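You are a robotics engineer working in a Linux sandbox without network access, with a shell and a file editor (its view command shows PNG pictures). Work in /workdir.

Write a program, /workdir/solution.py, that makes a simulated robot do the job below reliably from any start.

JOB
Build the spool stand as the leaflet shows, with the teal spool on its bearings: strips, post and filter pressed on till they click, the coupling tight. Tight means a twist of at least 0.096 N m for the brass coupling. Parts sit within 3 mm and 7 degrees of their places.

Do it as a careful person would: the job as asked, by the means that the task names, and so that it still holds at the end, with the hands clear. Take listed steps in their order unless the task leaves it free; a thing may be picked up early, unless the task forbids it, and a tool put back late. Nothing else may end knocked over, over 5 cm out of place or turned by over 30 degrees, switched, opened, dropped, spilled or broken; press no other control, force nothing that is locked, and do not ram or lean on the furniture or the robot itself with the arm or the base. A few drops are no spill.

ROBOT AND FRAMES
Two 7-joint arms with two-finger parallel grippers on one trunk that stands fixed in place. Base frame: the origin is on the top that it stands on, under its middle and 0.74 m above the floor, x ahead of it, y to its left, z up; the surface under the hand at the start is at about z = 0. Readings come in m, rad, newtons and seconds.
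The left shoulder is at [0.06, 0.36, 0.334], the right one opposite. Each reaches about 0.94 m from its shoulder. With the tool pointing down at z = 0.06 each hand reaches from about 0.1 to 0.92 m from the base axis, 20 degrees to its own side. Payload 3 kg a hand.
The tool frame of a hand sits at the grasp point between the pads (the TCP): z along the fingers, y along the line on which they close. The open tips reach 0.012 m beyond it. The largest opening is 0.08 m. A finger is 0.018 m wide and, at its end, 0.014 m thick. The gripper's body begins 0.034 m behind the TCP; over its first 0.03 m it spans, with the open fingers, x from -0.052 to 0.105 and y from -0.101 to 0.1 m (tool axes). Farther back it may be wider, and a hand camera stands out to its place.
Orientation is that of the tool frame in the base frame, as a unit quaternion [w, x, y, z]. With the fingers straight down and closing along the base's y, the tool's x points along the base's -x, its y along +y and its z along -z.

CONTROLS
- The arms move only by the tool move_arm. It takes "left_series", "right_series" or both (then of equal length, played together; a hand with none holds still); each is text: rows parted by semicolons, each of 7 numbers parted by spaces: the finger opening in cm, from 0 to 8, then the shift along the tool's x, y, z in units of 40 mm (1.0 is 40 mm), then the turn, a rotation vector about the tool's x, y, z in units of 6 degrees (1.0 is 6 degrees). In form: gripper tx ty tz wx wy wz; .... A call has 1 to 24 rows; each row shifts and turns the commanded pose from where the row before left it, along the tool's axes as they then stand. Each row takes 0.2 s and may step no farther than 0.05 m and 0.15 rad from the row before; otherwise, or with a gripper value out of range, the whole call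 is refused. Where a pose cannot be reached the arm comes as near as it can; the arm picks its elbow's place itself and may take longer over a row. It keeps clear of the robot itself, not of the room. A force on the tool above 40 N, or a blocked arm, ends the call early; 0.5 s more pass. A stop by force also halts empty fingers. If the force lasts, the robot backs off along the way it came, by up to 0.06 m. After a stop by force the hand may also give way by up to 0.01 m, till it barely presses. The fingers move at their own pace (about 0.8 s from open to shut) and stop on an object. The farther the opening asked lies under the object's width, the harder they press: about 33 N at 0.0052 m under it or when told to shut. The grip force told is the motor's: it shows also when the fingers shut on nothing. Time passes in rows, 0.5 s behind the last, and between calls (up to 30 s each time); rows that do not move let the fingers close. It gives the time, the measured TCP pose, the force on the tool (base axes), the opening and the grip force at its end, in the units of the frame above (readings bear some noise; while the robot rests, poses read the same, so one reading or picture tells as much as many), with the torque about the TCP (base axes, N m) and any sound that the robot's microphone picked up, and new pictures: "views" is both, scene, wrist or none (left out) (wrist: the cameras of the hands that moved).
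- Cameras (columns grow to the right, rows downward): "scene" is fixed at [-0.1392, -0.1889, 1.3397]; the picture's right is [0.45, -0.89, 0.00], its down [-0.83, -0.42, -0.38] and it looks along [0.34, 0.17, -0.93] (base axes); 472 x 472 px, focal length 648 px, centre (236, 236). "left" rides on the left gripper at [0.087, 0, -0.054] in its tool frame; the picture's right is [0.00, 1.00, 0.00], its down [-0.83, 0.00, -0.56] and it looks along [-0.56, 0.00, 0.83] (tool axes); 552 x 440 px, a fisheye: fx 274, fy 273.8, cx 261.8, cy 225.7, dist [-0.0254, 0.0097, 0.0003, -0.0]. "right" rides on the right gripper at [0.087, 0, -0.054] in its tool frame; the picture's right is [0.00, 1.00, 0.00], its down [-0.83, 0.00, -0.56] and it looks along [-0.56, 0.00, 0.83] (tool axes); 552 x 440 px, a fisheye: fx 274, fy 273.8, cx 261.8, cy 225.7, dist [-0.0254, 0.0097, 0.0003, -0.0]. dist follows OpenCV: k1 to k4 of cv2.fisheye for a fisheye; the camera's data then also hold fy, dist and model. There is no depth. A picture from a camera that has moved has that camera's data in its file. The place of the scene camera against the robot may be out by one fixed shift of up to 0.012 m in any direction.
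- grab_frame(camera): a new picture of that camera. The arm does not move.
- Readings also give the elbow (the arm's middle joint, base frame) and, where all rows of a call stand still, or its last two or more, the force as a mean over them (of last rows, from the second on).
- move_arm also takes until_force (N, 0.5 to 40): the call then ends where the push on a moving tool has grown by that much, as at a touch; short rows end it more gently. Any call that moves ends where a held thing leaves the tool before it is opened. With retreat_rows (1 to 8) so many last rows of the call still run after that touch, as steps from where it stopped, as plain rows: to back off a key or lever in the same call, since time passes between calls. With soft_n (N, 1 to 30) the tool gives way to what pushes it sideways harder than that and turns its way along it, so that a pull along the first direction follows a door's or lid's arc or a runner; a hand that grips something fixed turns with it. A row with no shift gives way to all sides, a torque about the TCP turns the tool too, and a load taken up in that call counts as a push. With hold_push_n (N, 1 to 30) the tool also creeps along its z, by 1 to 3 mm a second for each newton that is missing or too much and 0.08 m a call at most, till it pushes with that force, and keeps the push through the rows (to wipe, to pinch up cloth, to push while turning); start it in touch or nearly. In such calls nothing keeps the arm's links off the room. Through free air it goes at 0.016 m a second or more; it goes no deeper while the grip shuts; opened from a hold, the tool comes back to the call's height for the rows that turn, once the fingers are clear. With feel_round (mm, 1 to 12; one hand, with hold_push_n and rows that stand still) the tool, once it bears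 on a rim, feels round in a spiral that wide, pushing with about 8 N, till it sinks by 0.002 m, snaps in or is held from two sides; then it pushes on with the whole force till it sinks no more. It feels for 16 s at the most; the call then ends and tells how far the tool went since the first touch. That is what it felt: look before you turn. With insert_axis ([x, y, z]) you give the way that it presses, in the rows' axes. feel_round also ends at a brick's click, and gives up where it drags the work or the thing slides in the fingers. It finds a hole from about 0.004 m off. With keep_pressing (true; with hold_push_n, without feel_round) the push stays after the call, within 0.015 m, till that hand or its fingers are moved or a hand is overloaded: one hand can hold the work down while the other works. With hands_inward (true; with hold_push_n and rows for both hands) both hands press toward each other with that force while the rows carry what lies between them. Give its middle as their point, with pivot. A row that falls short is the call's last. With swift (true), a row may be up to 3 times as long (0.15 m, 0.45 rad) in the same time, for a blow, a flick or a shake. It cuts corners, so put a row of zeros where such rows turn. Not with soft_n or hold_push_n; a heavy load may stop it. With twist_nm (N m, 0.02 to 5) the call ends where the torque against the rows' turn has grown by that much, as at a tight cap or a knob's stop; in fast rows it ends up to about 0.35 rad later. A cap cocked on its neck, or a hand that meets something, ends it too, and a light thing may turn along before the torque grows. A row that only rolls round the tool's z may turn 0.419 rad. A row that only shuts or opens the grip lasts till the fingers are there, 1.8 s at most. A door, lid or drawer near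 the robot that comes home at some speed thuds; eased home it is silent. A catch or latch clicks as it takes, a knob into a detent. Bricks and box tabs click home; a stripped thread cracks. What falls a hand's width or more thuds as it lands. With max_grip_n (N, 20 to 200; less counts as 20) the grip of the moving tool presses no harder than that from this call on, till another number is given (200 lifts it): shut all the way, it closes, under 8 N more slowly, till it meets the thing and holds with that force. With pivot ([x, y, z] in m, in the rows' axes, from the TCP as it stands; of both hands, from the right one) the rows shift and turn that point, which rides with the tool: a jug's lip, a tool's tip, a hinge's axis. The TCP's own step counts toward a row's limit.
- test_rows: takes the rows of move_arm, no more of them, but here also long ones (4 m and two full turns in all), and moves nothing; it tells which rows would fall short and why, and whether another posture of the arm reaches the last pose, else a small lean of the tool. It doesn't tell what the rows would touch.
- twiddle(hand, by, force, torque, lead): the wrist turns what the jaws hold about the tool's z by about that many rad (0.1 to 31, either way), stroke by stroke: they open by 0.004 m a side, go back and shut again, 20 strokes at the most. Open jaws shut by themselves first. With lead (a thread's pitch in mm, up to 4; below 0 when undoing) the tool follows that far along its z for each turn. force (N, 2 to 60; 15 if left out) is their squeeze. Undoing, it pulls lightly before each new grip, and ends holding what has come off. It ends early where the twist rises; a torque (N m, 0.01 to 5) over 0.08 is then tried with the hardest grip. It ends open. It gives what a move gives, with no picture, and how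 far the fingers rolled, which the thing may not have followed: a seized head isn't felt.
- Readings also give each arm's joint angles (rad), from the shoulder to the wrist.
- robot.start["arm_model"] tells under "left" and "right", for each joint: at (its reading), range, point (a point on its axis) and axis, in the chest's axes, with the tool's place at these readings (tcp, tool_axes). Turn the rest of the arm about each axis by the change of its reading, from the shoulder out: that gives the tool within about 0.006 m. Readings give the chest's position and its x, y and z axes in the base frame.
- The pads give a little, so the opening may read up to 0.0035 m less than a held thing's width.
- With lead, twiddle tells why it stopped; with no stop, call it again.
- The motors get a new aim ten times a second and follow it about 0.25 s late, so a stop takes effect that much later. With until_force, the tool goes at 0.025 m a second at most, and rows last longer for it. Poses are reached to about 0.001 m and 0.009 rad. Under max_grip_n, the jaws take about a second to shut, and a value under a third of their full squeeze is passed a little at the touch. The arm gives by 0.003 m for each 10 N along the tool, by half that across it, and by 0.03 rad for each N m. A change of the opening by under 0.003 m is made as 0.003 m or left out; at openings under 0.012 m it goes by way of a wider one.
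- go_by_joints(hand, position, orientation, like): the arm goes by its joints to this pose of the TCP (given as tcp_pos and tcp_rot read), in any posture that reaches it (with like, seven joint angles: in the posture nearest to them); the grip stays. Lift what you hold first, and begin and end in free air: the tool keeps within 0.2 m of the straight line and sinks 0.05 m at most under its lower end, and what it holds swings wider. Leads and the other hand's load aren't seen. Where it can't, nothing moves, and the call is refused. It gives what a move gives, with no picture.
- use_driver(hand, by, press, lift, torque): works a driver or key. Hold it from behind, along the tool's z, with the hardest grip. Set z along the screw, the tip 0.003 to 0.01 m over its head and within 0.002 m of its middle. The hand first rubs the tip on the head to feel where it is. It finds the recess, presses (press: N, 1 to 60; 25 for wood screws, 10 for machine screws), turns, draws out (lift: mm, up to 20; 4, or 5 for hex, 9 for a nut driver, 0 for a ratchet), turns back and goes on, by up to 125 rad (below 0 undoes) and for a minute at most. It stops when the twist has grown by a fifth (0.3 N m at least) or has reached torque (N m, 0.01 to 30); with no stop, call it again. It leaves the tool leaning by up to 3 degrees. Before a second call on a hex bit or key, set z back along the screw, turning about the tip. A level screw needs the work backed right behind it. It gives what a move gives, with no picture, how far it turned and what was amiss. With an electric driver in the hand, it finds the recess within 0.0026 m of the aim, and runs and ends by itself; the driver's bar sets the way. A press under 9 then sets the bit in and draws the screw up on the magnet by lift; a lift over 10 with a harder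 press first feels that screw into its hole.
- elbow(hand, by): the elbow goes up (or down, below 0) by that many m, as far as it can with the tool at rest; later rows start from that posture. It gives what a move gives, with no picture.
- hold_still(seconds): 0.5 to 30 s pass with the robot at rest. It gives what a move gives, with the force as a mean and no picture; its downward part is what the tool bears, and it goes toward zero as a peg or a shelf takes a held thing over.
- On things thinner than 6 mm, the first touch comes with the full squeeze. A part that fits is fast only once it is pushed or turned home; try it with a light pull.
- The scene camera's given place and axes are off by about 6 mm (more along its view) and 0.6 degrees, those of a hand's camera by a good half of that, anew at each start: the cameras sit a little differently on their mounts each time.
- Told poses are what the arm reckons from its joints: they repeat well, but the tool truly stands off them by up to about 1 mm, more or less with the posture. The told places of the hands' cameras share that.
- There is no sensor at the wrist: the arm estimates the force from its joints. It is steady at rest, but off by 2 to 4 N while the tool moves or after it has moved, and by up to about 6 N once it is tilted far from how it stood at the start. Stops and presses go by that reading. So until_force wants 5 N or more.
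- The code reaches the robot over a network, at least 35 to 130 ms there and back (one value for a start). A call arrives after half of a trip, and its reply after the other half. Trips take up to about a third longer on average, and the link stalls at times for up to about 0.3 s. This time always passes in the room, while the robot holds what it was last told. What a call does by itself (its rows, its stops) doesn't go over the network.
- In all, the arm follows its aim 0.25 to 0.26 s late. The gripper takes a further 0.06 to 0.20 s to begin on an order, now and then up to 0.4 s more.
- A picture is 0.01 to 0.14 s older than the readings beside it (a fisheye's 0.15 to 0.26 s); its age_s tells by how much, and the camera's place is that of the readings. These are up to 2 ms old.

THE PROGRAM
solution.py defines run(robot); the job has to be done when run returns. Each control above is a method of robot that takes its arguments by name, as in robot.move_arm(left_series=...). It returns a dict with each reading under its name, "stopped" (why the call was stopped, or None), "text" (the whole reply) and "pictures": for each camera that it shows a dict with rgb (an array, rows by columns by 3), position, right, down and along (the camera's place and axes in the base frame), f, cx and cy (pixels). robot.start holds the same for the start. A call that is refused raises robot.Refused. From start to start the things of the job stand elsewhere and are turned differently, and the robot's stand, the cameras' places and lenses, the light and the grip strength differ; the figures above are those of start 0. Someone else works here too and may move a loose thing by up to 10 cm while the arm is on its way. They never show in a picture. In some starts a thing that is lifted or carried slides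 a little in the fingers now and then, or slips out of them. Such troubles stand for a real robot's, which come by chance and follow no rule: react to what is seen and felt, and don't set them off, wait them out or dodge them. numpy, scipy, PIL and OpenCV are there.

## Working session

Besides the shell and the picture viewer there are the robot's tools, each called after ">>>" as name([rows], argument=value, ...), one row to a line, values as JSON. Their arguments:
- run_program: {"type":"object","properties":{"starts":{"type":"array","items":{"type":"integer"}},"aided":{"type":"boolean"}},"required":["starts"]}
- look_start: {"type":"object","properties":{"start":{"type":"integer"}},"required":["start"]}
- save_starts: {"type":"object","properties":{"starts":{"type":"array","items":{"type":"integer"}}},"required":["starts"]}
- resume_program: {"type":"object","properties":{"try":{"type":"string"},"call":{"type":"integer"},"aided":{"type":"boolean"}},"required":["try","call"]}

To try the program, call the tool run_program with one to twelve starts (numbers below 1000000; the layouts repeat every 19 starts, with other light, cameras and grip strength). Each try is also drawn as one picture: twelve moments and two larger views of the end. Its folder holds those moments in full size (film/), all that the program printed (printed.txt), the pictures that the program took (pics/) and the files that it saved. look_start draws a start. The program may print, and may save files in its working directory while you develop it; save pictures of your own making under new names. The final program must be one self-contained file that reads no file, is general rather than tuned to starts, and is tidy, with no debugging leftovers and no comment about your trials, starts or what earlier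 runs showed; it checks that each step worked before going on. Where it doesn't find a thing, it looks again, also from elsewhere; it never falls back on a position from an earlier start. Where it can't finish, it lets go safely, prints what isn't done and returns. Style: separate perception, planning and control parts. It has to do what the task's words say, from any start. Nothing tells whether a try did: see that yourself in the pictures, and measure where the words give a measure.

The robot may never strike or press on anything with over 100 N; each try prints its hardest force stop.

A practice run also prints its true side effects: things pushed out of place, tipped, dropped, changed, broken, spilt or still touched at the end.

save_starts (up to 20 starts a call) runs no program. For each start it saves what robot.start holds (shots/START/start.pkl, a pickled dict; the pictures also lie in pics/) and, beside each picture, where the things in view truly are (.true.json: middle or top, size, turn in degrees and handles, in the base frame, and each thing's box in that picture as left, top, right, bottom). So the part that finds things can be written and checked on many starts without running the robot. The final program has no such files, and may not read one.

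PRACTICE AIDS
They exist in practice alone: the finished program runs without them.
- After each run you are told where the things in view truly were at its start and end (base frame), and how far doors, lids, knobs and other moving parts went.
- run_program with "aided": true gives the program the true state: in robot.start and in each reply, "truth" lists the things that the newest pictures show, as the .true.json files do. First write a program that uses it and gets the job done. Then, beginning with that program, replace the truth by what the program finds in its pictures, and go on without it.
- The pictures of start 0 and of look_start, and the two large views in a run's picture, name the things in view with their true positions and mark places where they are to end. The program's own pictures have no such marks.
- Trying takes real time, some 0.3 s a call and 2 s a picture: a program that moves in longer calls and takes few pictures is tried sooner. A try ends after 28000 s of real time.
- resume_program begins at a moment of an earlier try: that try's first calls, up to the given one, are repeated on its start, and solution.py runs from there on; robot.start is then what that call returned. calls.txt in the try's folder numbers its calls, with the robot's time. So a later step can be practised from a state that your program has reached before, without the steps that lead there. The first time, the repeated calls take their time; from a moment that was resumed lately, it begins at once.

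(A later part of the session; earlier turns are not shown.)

>>> run_program(starts=[43,51,31,38,39,40,41,45,47,36,52,44], aided=true)

```text
start 43: the program ran to its end; ended at 1867 s after 1340 calls; force stops 0; side effects: none; picture: runs/078_start43/film.png
truly, at the start (base frame, m): white stand base middle [0.395, -0.046, 0.007], turned 90.0 degrees; blue side frame middle [0.301, 0.091, 0.012], turned -137.0 degrees; blue side frame middle [0.391, 0.301, 0.012], turned 57.0 degrees; ball bearing middle [0.263, -0.137, 0.015], turned -116.0 degrees; ball bearing middle [0.301, -0.155, 0.015], turned -116.0 degrees; ball bearing middle [0.339, -0.173, 0.015], turned -116.0 degrees; ball bearing middle [0.377, -0.192, 0.015], turned -116.0 degrees; teal filament spool middle [0.381, -0.283, 0.084], turned 6.0 degrees; yellow cover strip middle [0.426, 0.109, 0.005], turned -90.0 degrees; yellow cover strip middle [0.488, 0.083, 0.005], turned -86.0 degrees; blue guide post middle [0.207, 0.325, 0.01], turned -177.0 degrees; brass coupling middle [0.584, 0.279, 0.009], turned 122.0 degrees; pink dust filter middle [0.115, 0.198, 0.011], turned 176.0 degrees; leaflet middle [0.634, -0.02, 0.133], turned -90.0 degrees; grey spool chock middle [0.381, -0.283, 0.011], turned -84.0 degrees; blue radio module middle [0.425, -0.395, 0.007], turned -90.0 degrees
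truly, at the end (base frame, m): white stand base middle [0.359, -0.018, 0.007], turned 89.0 degrees; blue side frame middle [0.385, -0.044, 0.027], turned -1.0 degrees; blue side frame middle [0.385, 0.007, 0.027], turned 179.0 degrees; ball bearing middle [0.34, 0.011, 0.037], turned 178.0 degrees; yellow cover strip middle [0.386, 0.018, 0.037], turned -1.0 degrees; yellow cover strip middle [0.384, -0.055, 0.037], turned -1.0 degrees; blue guide post middle [0.283, -0.017, 0.042], turned -91.0 degrees; brass coupling middle [0.283, -0.017, 0.083], turned -61.0 degrees; pink dust filter middle [0.08, 0.164, 0.012], turned -143.0 degrees; grey bearing holder middle [0.32, -0.164, 0.008], turned -116.0 degrees; leaflet middle [0.634, -0.02, 0.133], turned -90.0 degrees
Trouble: the left hand is shut and empty.
Trouble: the right hand is shut and empty.
Trouble: the right hand is shut and empty.
Trouble: the coupling is not where it should be.
Trouble: the filter lies the other way round.
Trouble: the right hand is shut and empty.
crashed: SystemError('early stop')
done 10 calls 1340

start 51: the program ran to its end; ended at 1849 s after 1411 calls; force stops 0; side effects: none; picture: runs/078_start51/film.png
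truly, at the start (base frame, m): white stand base middle [0.192, -0.054, 0.007], turned -102.0 degrees; blue side frame middle [0.177, 0.103, 0.012], turned 30.0 degrees; blue side frame middle [0.206, 0.339, 0.012], turned -126.0 degrees; ball bearing middle [0.15, -0.196, 0.015], turned -87.0 degrees; ball bearing middle [0.192, -0.195, 0.015], turned -87.0 degrees; ball bearing middle [0.234, -0.193, 0.015], turned -87.0 degrees; ball bearing middle [0.276, -0.191, 0.015], turned -87.0 degrees; teal filament spool middle [0.301, -0.297, 0.084], turned -22.0 degrees; yellow cover strip middle [0.355, 0.164, 0.005], turned -123.0 degrees; yellow cover strip middle [0.43, 0.134, 0.005], turned -91.0 degrees; blue guide post middle [0.413, -0.072, 0.01], turned 27.0 degrees; brass coupling middle [0.549, 0.231, 0.009], turned 77.0 degrees; pink dust filter middle [0.467, 0.255, 0.011], turned 48.0 degrees; leaflet middle [0.568, -0.013, 0.133], turned -90.0 degrees; blue radio module middle [0.375, -0.395, 0.007], turned -90.0 degrees; grey spool chock middle [0.301, -0.297, 0.011], turned -112.0 degrees
truly, at the end (base frame, m): white stand base middle [0.299, 0.025, 0.007], turned -58.0 degrees; blue side frame middle [0.291, -0.01, 0.027], turned 32.0 degrees; blue side frame middle [0.263, 0.032, 0.027], turned -148.0 degrees; ball bearing middle [0.223, 0.011, 0.037], turned -147.0 degrees; teal filament spool middle [0.277, 0.01, 0.116], turned 33.0 degrees; yellow cover strip middle [0.297, -0.02, 0.037], turned -148.0 degrees; yellow cover strip middle [0.257, 0.042, 0.037], turned 32.0 degrees; blue guide post middle [0.363, 0.066, 0.042], turned -56.0 degrees; brass coupling middle [0.363, 0.066, 0.083], turned 152.0 degrees; pink dust filter middle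 [0.363, 0.066, 0.101], turned -128.0 degrees; leaflet middle [0.567, -0.014, 0.133], turned -90.0 degrees; leaflet middle [0.584, -0.62, 0.133], turned -90.0 degrees
Trouble: the filter lies the other way round.
Trouble: the filter does not go into its place.
done 12 calls 1411

start 31: the program ran to its end; ended at 1415 s after 1068 calls; force stops 0; side effects: none; picture: runs/078_start31/film.png
truly, at the start (base frame, m): white stand base middle [0.309, -0.011, 0.007], turned -92.0 degrees; blue side frame middle [0.077, 0.128, 0.012], turned -173.0 degrees; blue side frame middle [0.322, 0.292, 0.012], turned 99.0 degrees; ball bearing middle [0.226, -0.153, 0.015], turned -90.0 degrees; ball bearing middle [0.268, -0.153, 0.015], turned -90.0 degrees; ball bearing middle [0.31, -0.153, 0.015], turned -90.0 degrees; ball bearing middle [0.352, -0.152, 0.015], turned -90.0 degrees; teal filament spool middle [0.402, -0.247, 0.084], turned 6.0 degrees; yellow cover strip middle [0.413, 0.16, 0.005], turned -102.0 degrees; yellow cover strip middle [0.471, 0.153, 0.005], turned -88.0 degrees; blue guide post middle [0.404, 0.306, 0.01], turned 16.0 degrees; brass coupling middle [0.36, 0.388, 0.009], turned -175.0 degrees; pink dust filter middle [0.207, 0.116, 0.011], turned -59.0 degrees; leaflet middle [0.623, -0.049, 0.133], turned -93.0 degrees; grey spool chock middle [0.402, -0.247, 0.011], turned -84.0 degrees; grey bearing holder middle [0.289, -0.153, 0.008], turned -90.0 degrees
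truly, at the end (base frame, m): white stand base middle [0.314, -0.011, 0.007], turned -93.0 degrees; blue side frame middle [0.29, 0.016, 0.027], turned 177.0 degrees; blue side frame middle [0.287, -0.035, 0.027], turned -3.0 degrees; ball bearing middle [0.242, -0.035, 0.037], turned -24.0 degrees; ball bearing middle [0.335, 0.016, 0.037], turned -3.0 degrees; ball bearing middle [0.245, 0.021, 0.037], turned -4.0 degrees; teal filament spool middle [0.289, -0.01, 0.116], turned -3.0 degrees; yellow cover strip middle [0.287, -0.046, 0.037], turned -3.0 degrees; yellow cover strip middle [0.29, 0.027, 0.037], turned 177.0 degrees; blue guide post middle [0.39, -0.015, 0.042], turned -93.0 degrees; pink dust filter middle [0.39, -0.015, 0.101], turned 147.0 degrees; leaflet middle [0.623, -0.049, 0.133], turned -93.0 degrees
done 12 calls 1068

start 38: the program ran to its end; ended at 1667 s after 1234 calls; force stops 0; side effects: none; picture: runs/078_start38/film.png
truly, at the start (base frame, m): white stand base middle [0.216, 0.11, 0.007], turned -178.0 degrees; blue side frame middle [0.482, 0.282, 0.012], turned 23.0 degrees; blue side frame middle [0.389, -0.002, 0.012], turned -16.0 degrees; ball bearing middle [0.319, -0.193, 0.015], turned -96.0 degrees; ball bearing middle [0.36, -0.197, 0.015], turned -96.0 degrees; ball bearing middle [0.402, -0.201, 0.015], turned -96.0 degrees; ball bearing middle [0.444, -0.206, 0.015], turned -96.0 degrees; teal filament spool middle [0.448, -0.287, 0.084], turned -10.0 degrees; yellow cover strip middle [0.425, 0.133, 0.005], turned -100.0 degrees; yellow cover strip middle [0.483, 0.15, 0.005], turned -90.0 degrees; blue guide post middle [0.332, 0.191, 0.01], turned -45.0 degrees; brass coupling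 middle [0.311, 0.121, 0.009], turned -113.0 degrees; pink dust filter middle [0.118, 0.177, 0.011], turned -51.0 degrees; leaflet middle [0.618, 0.005, 0.133], turned -92.0 degrees; grey bearing holder middle [0.381, -0.199, 0.008], turned -96.0 degrees; grey spool chock middle [0.448, -0.287, 0.011], turned -100.0 degrees
truly, at the end (base frame, m): white stand base middle [0.259, 0.023, 0.007], turned -163.0 degrees; blue side frame middle [0.275, 0.056, 0.027], turned 107.0 degrees; blue side frame middle [0.227, 0.041, 0.027], turned -73.0 degrees; ball bearing middle [0.211, 0.083, 0.037], turned -72.0 degrees; ball bearing middle [0.237, -0.003, 0.037], turned -73.0 degrees; ball bearing middle [0.292, 0.013, 0.037], turned -72.0 degrees; teal filament spool middle [0.251, 0.048, 0.116], turned -73.0 degrees; yellow cover strip middle [0.216, 0.037, 0.037], turned -73.0 degrees; yellow cover strip middle [0.286, 0.059, 0.037], turned -73.0 degrees; blue guide post middle [0.281, -0.05, 0.042], turned -163.0 degrees; brass coupling middle [0.281, -0.05, 0.083], turned 115.0 degrees; pink dust filter middle [0.281, -0.05, 0.101], turned 116.0 degrees; leaflet middle [0.618, 0.005, 0.133], turned -92.0 degrees; grey bearing holder middle [0.381, -0.199, 0.008], turned -96.0 degrees; grey spool chock middle [0.448, -0.287, 0.011], turned -100.0 degrees; blue radio module middle [0.425, -0.395, 0.007], turned -90.0 degrees
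Trouble: the table's edges, the base or the spool are not in sight.
Trouble: the table's edges, the base or the spool are not in sight.
done 12 calls 1233

start 39: the program ran to its end; ended at 1490 s after 1069 calls; force stops 0; side effects: none; picture: runs/078_start39/film.png
truly, at the start (base frame, m): white stand base middle [0.353, -0.06, 0.007], turned -106.0 degrees; blue side frame middle [0.169, 0.188, 0.012], turned 32.0 degrees; blue side frame middle [0.285, 0.354, 0.012], turned 26.0 degrees; ball bearing middle [0.194, -0.174, 0.015], turned -91.0 degrees; ball bearing middle [0.236, -0.175, 0.015], turned -91.0 degrees; ball bearing middle [0.278, -0.176, 0.015], turned -91.0 degrees; ball bearing middle [0.32, -0.177, 0.015], turned -91.0 degrees; teal filament spool middle [0.375, -0.27, 0.084], turned -13.0 degrees; yellow cover strip middle [0.422, 0.094, 0.005], turned -94.0 degrees; yellow cover strip middle [0.505, 0.147, 0.005], turned -93.0 degrees; blue guide post middle [0.522, 0.307, 0.01], turned -159.0 degrees; brass coupling middle [0.189, 0.099, 0.009], turned -80.0 degrees; pink dust filter middle [0.341, 0.202, 0.011], turned 107.0 degrees; leaflet middle [0.634, -0.02, 0.133], turned -90.0 degrees; blue radio module middle [0.425, -0.395, 0.007], turned -90.0 degrees; grey spool chock middle [0.375, -0.27, 0.011], turned -103.0 degrees
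truly, at the end (base frame, m): white stand base middle [0.298, 0.04, 0.007], turned -121.0 degrees; blue side frame middle [0.263, 0.032, 0.027], turned -31.0 degrees; blue side frame middle [0.289, 0.075, 0.027], turned 149.0 degrees; ball bearing middle [0.223, 0.052, 0.037], turned -32.0 degrees; ball bearing middle [0.3, 0.006, 0.037], turned -38.0 degrees; teal filament spool middle [0.276, 0.054, 0.116], turned -31.0 degrees; yellow cover strip middle [0.257, 0.022, 0.037], turned -31.0 degrees; blue guide post middle [0.364, 0.001, 0.042], turned 59.0 degrees; brass coupling middle [0.364, 0.001, 0.083], turned 89.0 degrees; pink dust filter middle [0.364, 0.001, 0.101], turned 59.0 degrees; grey spool chock middle [0.375, -0.27, 0.011], turned -103.0 degrees; grey bearing holder middle [0.257, -0.176, 0.008], turned -92.0 degrees; leaflet middle [0.634, -0.02, 0.133], turned -90.0 degrees; green motor driver middle [0.365, -0.395, 0.011], turned -90.0 degrees; blue radio module middle [0.425, -0.395, 0.007], turned -90.0 degrees; purple motor driver middle [0.315, -0.395, 0.011], turned -90.0 degrees
done 12 calls 1069

start 40: the program ran to its end; ended at 1406 s after 1078 calls; force stops 0; side effects: none; picture: runs/078_start40/film.png
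truly, at the start (base frame, m): white stand base middle [0.37, 0.009, 0.007], turned -80.0 degrees; blue side frame middle [0.125, -0.066, 0.012], turned 127.0 degrees; blue side frame middle [0.276, 0.196, 0.012], turned -114.0 degrees; ball bearing middle [0.343, -0.169, 0.015], turned -102.0 degrees; ball bearing middle [0.384, -0.178, 0.015], turned -102.0 degrees; ball bearing middle [0.425, -0.186, 0.015], turned -102.0 degrees; ball bearing middle [0.466, -0.195, 0.015], turned -102.0 degrees; teal filament spool middle [0.296, -0.273, 0.084], turned -3.0 degrees; yellow cover strip middle [0.371, 0.167, 0.005], turned -90.0 degrees; yellow cover strip middle [0.448, 0.175, 0.005], turned -85.0 degrees; blue guide post middle [0.586, 0.248, 0.01], turned 137.0 degrees; brass coupling middle [0.178, 0.114, 0.009], turned -134.0 degrees; pink dust filter middle [0.407, 0.319, 0.011], turned -2.0 degrees; leaflet middle [0.623, -0.024, 0.133], turned -91.0 degrees; grey bearing holder middle [0.405, -0.182, 0.008], turned -102.0 degrees; grey spool chock middle [0.296, -0.273, 0.011], turned -93.0 degrees
truly, at the end (base frame, m): white stand base middle [0.37, 0.006, 0.007], turned -80.0 degrees; blue side frame middle [0.348, -0.023, 0.027], turned 10.0 degrees; blue side frame middle [0.34, 0.027, 0.027], turned -170.0 degrees; ball bearing middle [0.384, 0.038, 0.037], turned -168.0 degrees; ball bearing middle [0.295, 0.022, 0.037], turned -170.0 degrees; teal filament spool middle [0.344, 0.001, 0.116], turned 10.0 degrees; yellow cover strip middle [0.338, 0.038, 0.037], turned 10.0 degrees; yellow cover strip middle [0.35, -0.034, 0.037], turned 10.0 degrees; blue guide post middle [0.445, 0.019, 0.042], turned 101.0 degrees; brass coupling middle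 [0.445, 0.019, 0.083], turned 130.0 degrees; pink dust filter middle [0.445, 0.019, 0.101], turned 101.0 degrees; leaflet middle [0.623, -0.024, 0.133], turned -91.0 degrees; leaflet middle [0.634, -0.62, 0.133], turned -90.0 degrees; grey bearing holder middle [0.405, -0.182, 0.008], turned -102.0 degrees; blue radio module middle [0.425, -0.395, 0.007], turned -90.0 degrees; green motor driver middle [0.415, -0.45, 0.011], turned -90.0 degrees
Trouble: the table's edges, the base or the spool are not in sight.
done 12 calls 1078

start 41: the program ran to its end; ended at 1523 s after 1144 calls; force stops 0; side effects: none; picture: runs/078_start41/film.png
truly, at the start (base frame, m): white stand base middle [0.329, -0.006, 0.007], turned 87.0 degrees; blue side frame middle [0.478, 0.306, 0.012], turned 112.0 degrees; blue side frame middle [0.364, 0.135, 0.012], turned -92.0 degrees; ball bearing middle [0.174, -0.125, 0.015], turned -103.0 degrees; ball bearing middle [0.215, -0.134, 0.015], turned -103.0 degrees; ball bearing middle [0.256, -0.144, 0.015], turned -103.0 degrees; ball bearing middle [0.297, -0.153, 0.015], turned -103.0 degrees; teal filament spool middle [0.353, -0.26, 0.084], turned -12.0 degrees; yellow cover strip middle [0.428, 0.134, 0.005], turned -93.0 degrees; yellow cover strip middle [0.477, 0.153, 0.005], turned -91.0 degrees; blue guide post middle [0.267, 0.341, 0.01], turned 96.0 degrees; brass coupling middle [0.238, 0.271, 0.009], turned -83.0 degrees; pink dust filter middle [0.29, 0.191, 0.011], turned -32.0 degrees; leaflet middle [0.617, -0.002, 0.133], turned -91.0 degrees; grey spool chock middle [0.353, -0.26, 0.011], turned -102.0 degrees; blue radio module middle [0.425, -0.395, 0.007], turned -90.0 degrees
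truly, at the end (base frame, m): white stand base middle [0.324, -0.002, 0.007], turned 87.0 degrees; blue side frame middle [0.351, 0.022, 0.027], turned 177.0 degrees; blue side frame middle [0.349, -0.028, 0.027], turned -3.0 degrees; teal filament spool middle [0.35, -0.003, 0.116], turned 177.0 degrees; yellow cover strip middle [0.352, 0.033, 0.037], turned 177.0 degrees; yellow cover strip middle [0.348, -0.04, 0.037], turned -3.0 degrees; blue guide post middle [0.248, 0.002, 0.042], turned -93.0 degrees; brass coupling middle [0.248, 0.002, 0.083], turned -63.0 degrees; pink dust filter middle [0.248, 0.002, 0.101], turned -52.0 degrees; leaflet middle [0.634, -0.62, 0.133], turned -90.0 degrees; leaflet middle [0.617, -0.002, 0.133], turned -91.0 degrees
done 12 calls 1143

start 45: the program ran to its end; ended at 1853 s after 1371 calls; force stops 0; side effects: none; picture: runs/078_start45/film.png
truly, at the start (base frame, m): white stand base middle [0.204, -0.043, 0.007], turned 63.0 degrees; blue side frame middle [0.146, 0.184, 0.012], turned -57.0 degrees; blue side frame middle [0.346, 0.137, 0.012], turned 99.0 degrees; ball bearing middle [0.357, -0.142, 0.015], turned -73.0 degrees; ball bearing middle [0.397, -0.13, 0.015], turned -73.0 degrees; ball bearing middle [0.437, -0.118, 0.015], turned -73.0 degrees; ball bearing middle [0.477, -0.106, 0.015], turned -73.0 degrees; teal filament spool middle [0.365, -0.248, 0.084], turned 11.0 degrees; yellow cover strip middle [0.422, 0.133, 0.005], turned -101.0 degrees; yellow cover strip middle [0.483, 0.15, 0.005], turned -90.0 degrees; blue guide post middle [0.253, 0.336, 0.01], turned -111.0 degrees; brass coupling middle [0.44, 0.291, 0.009], turned -144.0 degrees; pink dust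 filter middle [0.376, 0.037, 0.011], turned 122.0 degrees; grey spool chock middle [0.365, -0.248, 0.011], turned -79.0 degrees; blue radio module middle [0.425, -0.395, 0.007], turned -90.0 degrees; leaflet middle [0.619, -0.019, 0.133], turned -89.0 degrees
truly, at the end (base frame, m): white stand base middle [0.283, -0.003, 0.007], turned 64.0 degrees; blue side frame middle [0.295, -0.037, 0.027], turned -26.0 degrees; blue side frame middle [0.318, 0.008, 0.027], turned 154.0 degrees; ball bearing middle [0.253, -0.02, 0.037], turned -25.0 degrees; teal filament spool middle [0.306, -0.014, 0.116], turned 153.0 degrees; yellow cover strip middle [0.29, -0.047, 0.037], turned -26.0 degrees; blue guide post middle [0.215, 0.031, 0.042], turned 63.0 degrees; pink dust filter middle [0.215, 0.031, 0.101], turned 46.0 degrees; leaflet middle [0.619, -0.019, 0.133], turned -89.0 degrees; green motor driver middle [0.415, -0.45, 0.011], turned -90.0 degrees; purple motor driver middle [0.365, -0.45, 0.011], turned -90.0 degrees; green motor driver middle [0.365, -0.395, 0.011], turned -90.0 degrees; blue radio module middle [0.425, -0.395, 0.007], turned -90.0 degrees; green motor driver middle [0.315, -0.45, 0.011], turned -90.0 degrees; purple motor driver middle [0.315, -0.395, 0.011], turned -90.0 degrees; grey spool chock middle [0.365, -0.248, 0.011], turned -79.0 degrees
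Trouble: the bearing is not where it should be.
Trouble: the bearing is not where it should be.
Trouble: the bearing is not where it should be.
Trouble: the strip is not where it should be.
done 12 calls 1371

start 47: the program ran to its end; ended at 2939 s after 1917 calls; force stops 0; side effects: none; picture: runs/078_start47/film.png
truly, at the start (base frame, m): white stand base middle [0.181, 0.113, 0.007], turned -46.0 degrees; blue side frame middle [0.47, 0.411, 0.012], turned -97.0 degrees; blue side frame middle [0.388, 0.027, 0.012], turned 112.0 degrees; ball bearing middle [0.211, -0.115, 0.015], turned -91.0 degrees; ball bearing middle [0.253, -0.116, 0.015], turned -91.0 degrees; ball bearing middle [0.295, -0.117, 0.015], turned -91.0 degrees; ball bearing middle [0.337, -0.118, 0.015], turned -91.0 degrees; teal filament spool middle [0.346, -0.196, 0.084], turned 9.0 degrees; yellow cover strip middle [0.362, 0.18, 0.005], turned -109.0 degrees; yellow cover strip middle [0.437, 0.242, 0.005], turned -88.0 degrees; blue guide post middle [0.279, 0.317, 0.01], turned -92.0 degrees; brass coupling middle [0.173, 0.366, 0.009], turned 52.0 degrees; pink dust filter middle [0.294, 0.252, 0.011], turned -22.0 degrees; leaflet middle [0.573, 0.075, 0.133], turned -91.0 degrees; grey spool chock middle [0.346, -0.196, 0.011], turned -81.0 degrees; blue radio module middle [0.375, -0.345, 0.007], turned -90.0 degrees
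truly, at the end (base frame, m): white stand base middle [0.304, 0.12, 0.007], turned -62.0 degrees; blue side frame middle [0.293, 0.086, 0.027], turned 28.0 degrees; blue side frame middle [0.269, 0.13, 0.027], turned -152.0 degrees; ball bearing middle [0.334, 0.104, 0.037], turned -152.0 degrees; ball bearing middle [0.255, 0.061, 0.037], turned 29.0 degrees; teal filament spool middle [0.28, 0.109, 0.116], turned 28.0 degrees; yellow cover strip middle [0.298, 0.076, 0.037], turned 28.0 degrees; yellow cover strip middle [0.264, 0.14, 0.037], turned -152.0 degrees; blue guide post middle [0.371, 0.157, 0.042], turned 119.0 degrees; brass coupling middle [0.371, 0.157, 0.083], turned -151.0 degrees; pink dust filter middle [0.371, 0.157, 0.101], turned 130.0 degrees; leaflet middle [0.573, 0.075, 0.133], turned -91.0 degrees; grey spool chock middle [0.346, -0.196, 0.011], turned -81.0 degrees; blue radio module middle [0.375, -0.345, 0.007], turned -90.0 degrees; grey bearing holder middle [0.274, -0.116, 0.008], turned -91.0 degrees; green motor driver middle [0.315, -0.345, 0.011], turned -90.0 degrees
Trouble: no hand gets a good hold on the coupling.
done 12 calls 1914

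start 36: the program ran to its end; ended at 842 s after 605 calls; force stops 0; side effects: none; picture: runs/078_start36/film.png
truly, at the start (base frame, m): white stand base middle [0.336, 0.353, 0.007], turned 102.0 degrees; blue side frame middle [0.217, 0.5, 0.012], turned 6.0 degrees; blue side frame middle [0.352, 0.504, 0.012], turned -86.0 degrees; ball bearing middle [0.227, 0.215, 0.015], turned -92.0 degrees; ball bearing middle [0.269, 0.214, 0.015], turned -92.0 degrees; ball bearing middle [0.311, 0.213, 0.015], turned -92.0 degrees; ball bearing middle [0.353, 0.211, 0.015], turned -92.0 degrees; teal filament spool middle [0.386, 0.109, 0.084], turned -15.0 degrees; yellow cover strip middle [0.421, 0.514, 0.005], turned -94.0 degrees; yellow cover strip middle [0.477, 0.52, 0.005], turned -85.0 degrees; blue guide post middle [0.529, 0.686, 0.01], turned -166.0 degrees; brass coupling middle [0.176, 0.301, 0.009], turned -136.0 degrees; pink dust filter middle [0.17, 0.702, 0.011], turned -75.0 degrees; leaflet middle [0.626, 0.409, 0.133], turned -89.0 degrees; blue radio module middle [0.425, 0.005, 0.007], turned -90.0 degrees; green motor driver middle [0.415, -0.05, 0.011], turned -90.0 degrees
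truly, at the end (base frame, m): white stand base middle [0.335, 0.348, 0.007], turned 110.0 degrees; blue side frame middle [0.368, 0.334, 0.027], turned 20.0 degrees; blue side frame middle [0.35, 0.381, 0.027], turned -160.0 degrees; ball bearing middle [0.307, 0.369, 0.037], turned 34.0 degrees; ball bearing middle [0.391, 0.399, 0.037], turned 4.0 degrees; ball bearing middle [0.31, 0.213, 0.015], turned -93.0 degrees; ball bearing middle [0.332, 0.216, 0.008], turned -76.0 degrees; teal filament spool middle [0.386, 0.109, 0.084], turned -15.0 degrees; yellow cover strip middle [0.421, 0.514, 0.005], turned -94.0 degrees; yellow cover strip middle [0.477, 0.52, 0.005], turned -85.0 degrees; brass coupling middle [0.176, 0.301, 0.009], turned -136.0 degrees; pink dust filter middle [0.17, 0.702, 0.011], turned -75.0 degrees; grey bearing holder middle [0.29, 0.213, 0.008], turned -92.0 degrees; leaflet middle [0.634, -0.22, 0.133], turned -90.0 degrees; orange fan bridge middle [0.475, -0.22, 0.008], turned -90.0 degrees; green motor driver middle [0.415, -0.05, 0.011], turned -90.0 degrees
Trouble: no hand can get at the coupling.
Trouble: the arms find no free way.
Trouble: the right hand is shut and empty.
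Trouble: no hand can get at the bearing.
Trouble: no hand can get at the bearing.
Trouble: no hand can get at the bearing.
crashed: SystemError('early stop')
done 4 calls 604

start 52: the program ran to its end; ended at 1721 s after 1259 calls; force stops 0; side effects: none; picture: runs/078_start52/film.png
truly, at the start (base frame, m): white stand base middle [0.368, -0.011, 0.007], turned 100.0 degrees; blue side frame middle [0.192, -0.069, 0.012], turned -64.0 degrees; blue side frame middle [0.229, 0.292, 0.012], turned -174.0 degrees; ball bearing middle [0.247, -0.189, 0.015], turned -87.0 degrees; ball bearing middle [0.289, -0.187, 0.015], turned -87.0 degrees; ball bearing middle [0.331, -0.185, 0.015], turned -87.0 degrees; ball bearing middle [0.373, -0.183, 0.015], turned -87.0 degrees; teal filament spool middle [0.319, -0.277, 0.084], turned 4.0 degrees; yellow cover strip middle [0.337, 0.14, 0.005], turned -68.0 degrees; yellow cover strip middle [0.414, 0.142, 0.005], turned -90.0 degrees; blue guide post middle [0.388, 0.297, 0.01], turned -167.0 degrees; brass coupling middle [0.457, 0.312, 0.009], turned 132.0 degrees; pink dust filter middle [0.204, 0.129, 0.011], turned 121.0 degrees; leaflet middle [0.622, -0.037, 0.133], turned -90.0 degrees; grey spool chock middle [0.319, -0.277, 0.011], turned -86.0 degrees; blue radio module middle [0.425, -0.395, 0.007], turned -90.0 degrees
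truly, at the end (base frame, m): white stand base middle [0.337, 0.015, 0.007], turned 89.0 degrees; blue side frame middle [0.363, 0.04, 0.027], turned 179.0 degrees; blue side frame middle [0.362, -0.011, 0.027], turned -1.0 degrees; ball bearing middle [0.317, -0.012, 0.037], turned -1.0 degrees; teal filament spool middle [0.363, 0.014, 0.116], turned 179.0 degrees; yellow cover strip middle [0.362, -0.022, 0.037], turned -1.0 degrees; blue guide post middle [0.261, 0.017, 0.042], turned 89.0 degrees; brass coupling middle [0.261, 0.017, 0.083], turned -62.0 degrees; pink dust filter middle [0.261, 0.017, 0.101], turned -81.0 degrees; leaflet middle [0.622, -0.037, 0.133], turned -90.0 degrees; leaflet middle [0.634, -0.62, 0.133], turned -90.0 degrees; grey bearing holder middle [0.31, -0.186, 0.008], turned -87.0 degrees
Trouble: there is no way to the bearing's place.
Trouble: the right hand is shut and empty.
Trouble: the filter lies the other way round.
done 12 calls 1259

start 44: the program ran to its end; ended at 1530 s after 1081 calls; force stops 0; side effects: none; picture: runs/078_start44/film.png
truly, at the start (base frame, m): white stand base middle [0.356, -0.013, 0.007], turned -99.0 degrees; blue side frame middle [0.194, 0.147, 0.012], turned -14.0 degrees; blue side frame middle [0.203, 0.346, 0.012], turned 62.0 degrees; ball bearing middle [0.371, -0.137, 0.015], turned -121.0 degrees; ball bearing middle [0.408, -0.158, 0.015], turned -121.0 degrees; ball bearing middle [0.444, -0.179, 0.015], turned -121.0 degrees; ball bearing middle [0.48, -0.201, 0.015], turned -121.0 degrees; teal filament spool middle [0.393, -0.302, 0.084], turned -27.0 degrees; yellow cover strip middle [0.42, 0.136, 0.005], turned -83.0 degrees; yellow cover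 strip middle [0.499, 0.065, 0.005], turned -99.0 degrees; blue guide post middle [0.339, 0.219, 0.01], turned -45.0 degrees; brass coupling middle [0.474, 0.244, 0.009], turned 49.0 degrees; pink dust filter middle [0.411, 0.248, 0.011], turned -70.0 degrees; leaflet middle [0.634, -0.02, 0.133], turned -90.0 degrees; grey bearing holder middle [0.426, -0.169, 0.008], turned -121.0 degrees; blue radio module middle [0.425, -0.395, 0.007], turned -90.0 degrees
truly, at the end (base frame, m): white stand base middle [0.356, -0.01, 0.007], turned -101.0 degrees; blue side frame middle [0.326, -0.03, 0.027], turned -11.0 degrees; blue side frame middle [0.336, 0.02, 0.027], turned 169.0 degrees; ball bearing middle [0.281, -0.025, 0.037], turned -9.0 degrees; ball bearing middle [0.37, -0.041, 0.037], turned -9.0 degrees; teal filament spool middle [0.331, -0.004, 0.116], turned -11.0 degrees; yellow cover strip middle [0.324, -0.041, 0.037], turned -11.0 degrees; yellow cover strip middle [0.338, 0.031, 0.037], turned 169.0 degrees; blue guide post middle [0.431, -0.024, 0.042], turned -101.0 degrees; brass coupling middle [0.431, -0.024, 0.083], turned 109.0 degrees; pink dust filter middle [0.431, -0.024, 0.101], turned 50.0 degrees; grey bearing holder middle [0.426, -0.169, 0.008], turned -121.0 degrees; leaflet middle [0.634, -0.02, 0.133], turned -90.0 degrees; grey spool chock middle [0.393, -0.302, 0.011], turned -117.0 degrees
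done 12 calls 1081
```

```bash
cd /workdir; for s in 43 36; do echo == $s; grep ">>\|TROUBLE\|LOSE\|enter\|thud" runs/078_start$s/log.txt | grep -v "look_at\|back_off" | sed 's/  */ /g' | cut -c1-190 | tail -n +$([ $s = 43 ] && echo 45 || echo 14); done
```

```text
== 43
[386] >> bring ('bearing', 1, 1) right tilt-30 c0.6
[424] >> do_step ('bearing', 1, -1)
[424] >> pick_up bearing right tilt-24 c0.1
[441] >> hand_over bearing tilt-20 [ 0. 4. -9.]
[470] >> bring ('bearing', 1, -1) left tilt-20 c0.4
[510] >> do_step ('bearing', -1, 1)
[510] >> pick_up bearing left tilt-12 c0.1
[529] >> hand_over bearing tilt-20 [ 0. 4. -9.]
[554] >> bring ('bearing', -1, 1) right tilt-20 c0.4
[591] >> do_step ('bearing', -1, -1)
[591] >> pick_up bearing right tilt-24 c0.0
[611] >> hand_over bearing tilt-30 [ 0. 5. -11.]
[638] >> bring ('bearing', -1, -1) left tilt-30 c0.6
[684] >> do_step ('strip', 1)
[684] >> pick_up strip left tilt0 c0.0
[704] >> hand_over strip tilt-18.5 [-46. 21. 4.]
[728] >> bring ('strip', 1) right tilt-18.5 c1.0
[776] >> do_step ('strip', -1)
[776] >> slide strip left tilt0 c0.0 
[796] >> pick_up strip left tilt0 c0.0
[811] >> hand_over strip tilt-30.5 [48. 21. 4.]
[834] >> bring ('strip', -1) right tilt-30.5 c0.6
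[885] >> do_step ('post',)
[885] >> pick_up post right tilt-20 c3.3
[904] TROUBLE the right hand is shut and empty @ check_grip:2098<play:2115<line:2121<leave:2148<pick_up:2391
[904] LOSE post [0.208 0.304 0.082]
[905] >> review
[926] enter post mid [0.207 0.31 0.01 ] up [-0. 1. -0.] 
[943] >> do_step ('post',)
[943] >> pick_up post right tilt-28 c2.0
[963] >> hand_over post tilt0 [ 0. 0. 64.]
[991] >> bring ('post',) left tilt0 c0.2
[1018] >> do_step ('coupling',)
[1018] >> pick_up coupling left tilt0 c0.0
[1037] >> lay coupling 
[1048] >> pick_up coupling right tilt-20 c0.1
[1062] TROUBLE the coupling is not where it should be @ sight:2265<come_down:2376<pick_up:2387
[1064] >> review
[1081] LOSE coupling [0.351 0.088 0.009]
[1098] enter coupling mid [0.443 0.101 0.009] up [-0. 1. -0.] 
[1115] >> do_step ('coupling',)
[1115] >> pick_up coupling left tilt-10 c0.4
[1132] >> hand_over coupling tilt0.0 [ 0. 0. 18.]
[1157] >> bring ('coupling',) right tilt0.0 c1.2
[1235] >> do_step ('filter',)
[1235] >> pick_up filter right tilt-20 c1.1
[1247] TROUBLE the filter lies the other way round @ come_down:2378<pick_up:2387
[1249] >> review
[1290] >> do_step ('filter',)
[1290] >> pick_up filter right tilt-20 c2.4
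[1309] >> lay filter 
[1322] >> pick_up filter right tilt-20 c0.3
[1337] >> hand_over filter tilt0.0 [ 0. 0. 24.]
[1340] t=1867.1 go_b r [245.8 153.9 127.7] F [-2.7 -0.4 -1.7] w0.0 g25 miss0.47 stopped (right hand): the held thing left the tool; the commanded pose is now the measured one heard: thud
[1340] TROUBLE the right hand is shut and empty @ check_grip:2098<swing:2171<go:2243<hand_over:2465
== 36
[45] enter coupling mid [0.175 0.301 0.009] up [-0. 1. -0.] 
[45] >> place_base
[45] >> slide base left tilt-20 c0.0 
[64] >> nudge coupling
[64] TROUBLE no hand can get at the coupling @ nudge:2435
[64] >> review
[78] >> do_step ('frame', 1)
[78] >> pick_up frame left tilt-20 c1.6
[93] >> hand_over frame tilt15 [ 3. 15. 4.]
[117] >> bring ('frame', 1) right tilt15 c0.4
[147] >> do_step ('frame', -1)
[147] >> pick_up frame left tilt-28 c1.9
[169] >> lay frame 
[169] TROUBLE the arms find no free way @ go:2238<travel:2247<lay:2405
[169] >> review
[210] >> do_step ('frame', -1)
[210] >> put_back frame
[210] >> lay frame 
[223] >> pick_up frame left tilt-28 c0.9
[237] >> lay frame 
[246] >> pick_up frame left tilt-30 c0.4
[262] >> hand_over frame tilt0 [ 0. 13. 4.]
[285] >> bring ('frame', -1) right tilt0 c0.2
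[312] >> do_step ('bearing', 1, 1)
[312] >> pick_up bearing right tilt-24 c0.1
[331] >> hand_over bearing tilt-20 [ 0. 4. -9.]
[334] TROUBLE the right hand is shut and empty @ check_grip:2098<swing:2171<go:2243<hand_over:2465
[334] LOSE bearing [0.364 0.218 0.127]
[335] >> review
[364] enter bearing mid [0.332 0.215 0.015] up [ 0. 1. -0.1] LEANS
[382] >> do_step ('bearing', 1, 1)
[382] >> pick_up bearing right tilt0 c0.5
[403] >> hand_over bearing tilt-20 [ 0. 4. -9.]
[429] >> bring ('bearing', 1, 1) left tilt-20 c1.5
[468] >> do_step ('bearing', 1, -1)
[468] >> pick_up bearing right tilt0 c0.6
[490] >> hand_over bearing tilt-20 [ 0. 4. -9.]
[516] >> bring ('bearing', 1, -1) left tilt-20 c0.5
[552] >> do_step ('bearing', -1, 1)
[552] TROUBLE no hand can get at the bearing @ take:2563<fetch:2573<do_step:2901
[552] >> review
[591] >> do_step ('bearing', -1, 1)
[591] >> nudge bearing
[591] TROUBLE no hand can get at the bearing @ nudge:2435
[591] >> review
[604] >> do_step ('bearing', -1, 1)
[604] TROUBLE no hand can get at the bearing @ take:2563<fetch:2573<do_step:2901
```

```bash
cd /workdir && cat dev/load.py | head -70; cat /tmp/v.py; ls runs/078_start36/rev_*; grep -n "^\[55[2-9]\]\|^\[5[6-9][0-9]\]\|^\[60" runs/078_start36/log.txt | grep -v "t=" | cut -c1-200 | tail -30
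```

```text
import glob,pickle,json,time,sys
sys.path.insert(0,'/workdir/dev')
for _f in sorted(glob.glob('/workdir/dev/src/*.py')): exec(compile(open(_f).read(),_f,'exec'))
np.set_printoptions(precision=3,suppress=True,linewidth=170)
from vis import wr,grid,gain
def start(i): return pickle.load(open(f'/workdir/shots/{i}/start.pkl','rb'))
def truth(i):
    out=[]
    for c in ('scene','left','right'):
        for t in json.load(open(f'/workdir/shots/{i}/pics/000_{c}.true.json'))['things']:
            if not any(o['name']==t['name'] and o['centre']==t['centre'] for o in out): out.append(t)
    return out
exec(open('/workdir/dev/dbg.py').read())
def offline(path):
    d=pickle.load(open(path,'rb'))
    class R: start=d['readings']
    crew=Crew(R()); restore_state(crew,d)
    for s,(aim,grip) in d['arms'].items(): crew.arms[s].aim,crew.arms[s].grip=aim,grip
    return crew
def run_views(run, names, spread=(0.4, 0.08)):
    """Views from a run's pics folder; the other hand is taken to be far away."""
    from PIL import Image
    S = []
    for n in names:
        j = json.load(open(f'/workdir/runs/{run}/pics/{n}.json')); j['rgb'] = np.array(Image.open(f'/workdir/runs/{run}/pics/{n}.png').convert('RGB'))
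        side = n.split('_')[1]; cam = pose_of(np.stack([j['right'], j['down'], j['along']], 1), j['position'])
        S.append(dict(pic=j, side=side, tools={side: cam @ inverse(LENS), OTHER[side]: shift(-1, 0, 2)}, openings={s: 0.08 for s in SIDES}))
    return mkviews(S, None, spread)[0]
exec(open('dev/load.py').read())
ims=[]
for n in sys.argv[2:]:
    crew,V=load_views(glob.glob(f'runs/{sys.argv[1]}/rev_{n}_*.pkl')[0])
    d=pickle.load(open(glob.glob(f'runs/{sys.argv[1]}/rev_{n}_*.pkl')[0],'rb'))
    for s in d['S']: ims.append(cv2.resize(gain(s['pic']['rgb']) if 0 else s['pic']['rgb'],(460,367)))
while len(ims)%3: ims.append(ims[0]*0)
wr('a.png',np.vstack([np.hstack(ims[k:k+3]) for k in range(0,len(ims),3)]))
runs/078_start36/rev_0078_left.pkl
runs/078_start36/rev_0184_right.pkl
runs/078_start36/rev_0210_right.pkl
runs/078_start36/rev_0364_left.pkl
runs/078_start36/rev_0382_left.pkl
runs/078_start36/rev_0574_left.pkl
runs/078_start36/rev_0591_left.pkl
runs/078_start36/rev_0604_left.pkl
556:[552]    fit ba 0.95 n285 [-0.1  0.1 -0.3 -0.   0.   0.1] fr 0.94 n147 [ 0.  -0.1 -0.  -0.   2.2 -0.1] fr 0.88 n187 [-0.  -0.   0.1  0.1 -0.1  0.1] be 0.83 n48  r[ 0.5  0.1 -0.1]
557:[552]    err base[-0.4 -0.2 -0.2] frame[ 0.4 -0.5 -0.1] frame[-0.5 -0.2  0.4] bearing[-0.5 -0.1  0.5]
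558:[552]    fit be 0.98 n43 [-0.1  0.6  0.2  1.  -0.3  0. ]
559:[552] >> do_step ('bearing', -1, 1)
560:[552] CHECKPOINT 0552
561:[552] TROUBLE no hand can get at the bearing @ take:2563<fetch:2573<do_step:2901
562:[552] >> back_off
563:[552] CHECKPOINT 0552
564:[552] >> review
565:[552] >> look_at 
582:[574]    revise base [   0.00    0.00    0.00] r[-0.  0. -0.]
583:[574] >> look_at 
595:[591]    revise base [  -2.08    0.53    0.09] r[-0.03 -0.01 -1.71]
596:[591] >> do_step ('bearing', -1, 1)
597:[591] CHECKPOINT 0591
598:[591] >> nudge bearing
599:[591] TROUBLE no hand can get at the bearing @ nudge:2435
600:[591] >> back_off
601:[591] CHECKPOINT 0591
602:[591] >> review
603:[591] >> look_at 
611:[604]    revise base [  -1.85   -0.49    0.02] r[-0.   -0.02  0.66]
612:[604] >> do_step ('bearing', -1, 1)
613:[604] CHECKPOINT 0604
614:[604] TROUBLE no hand can get at the bearing @ take:2563<fetch:2573<do_step:2901
615:[604] >> back_off
616:[604] Traceback (most recent call last):
634:[604] CHECKPOINT 0604
635:[604] END 4 657s
```

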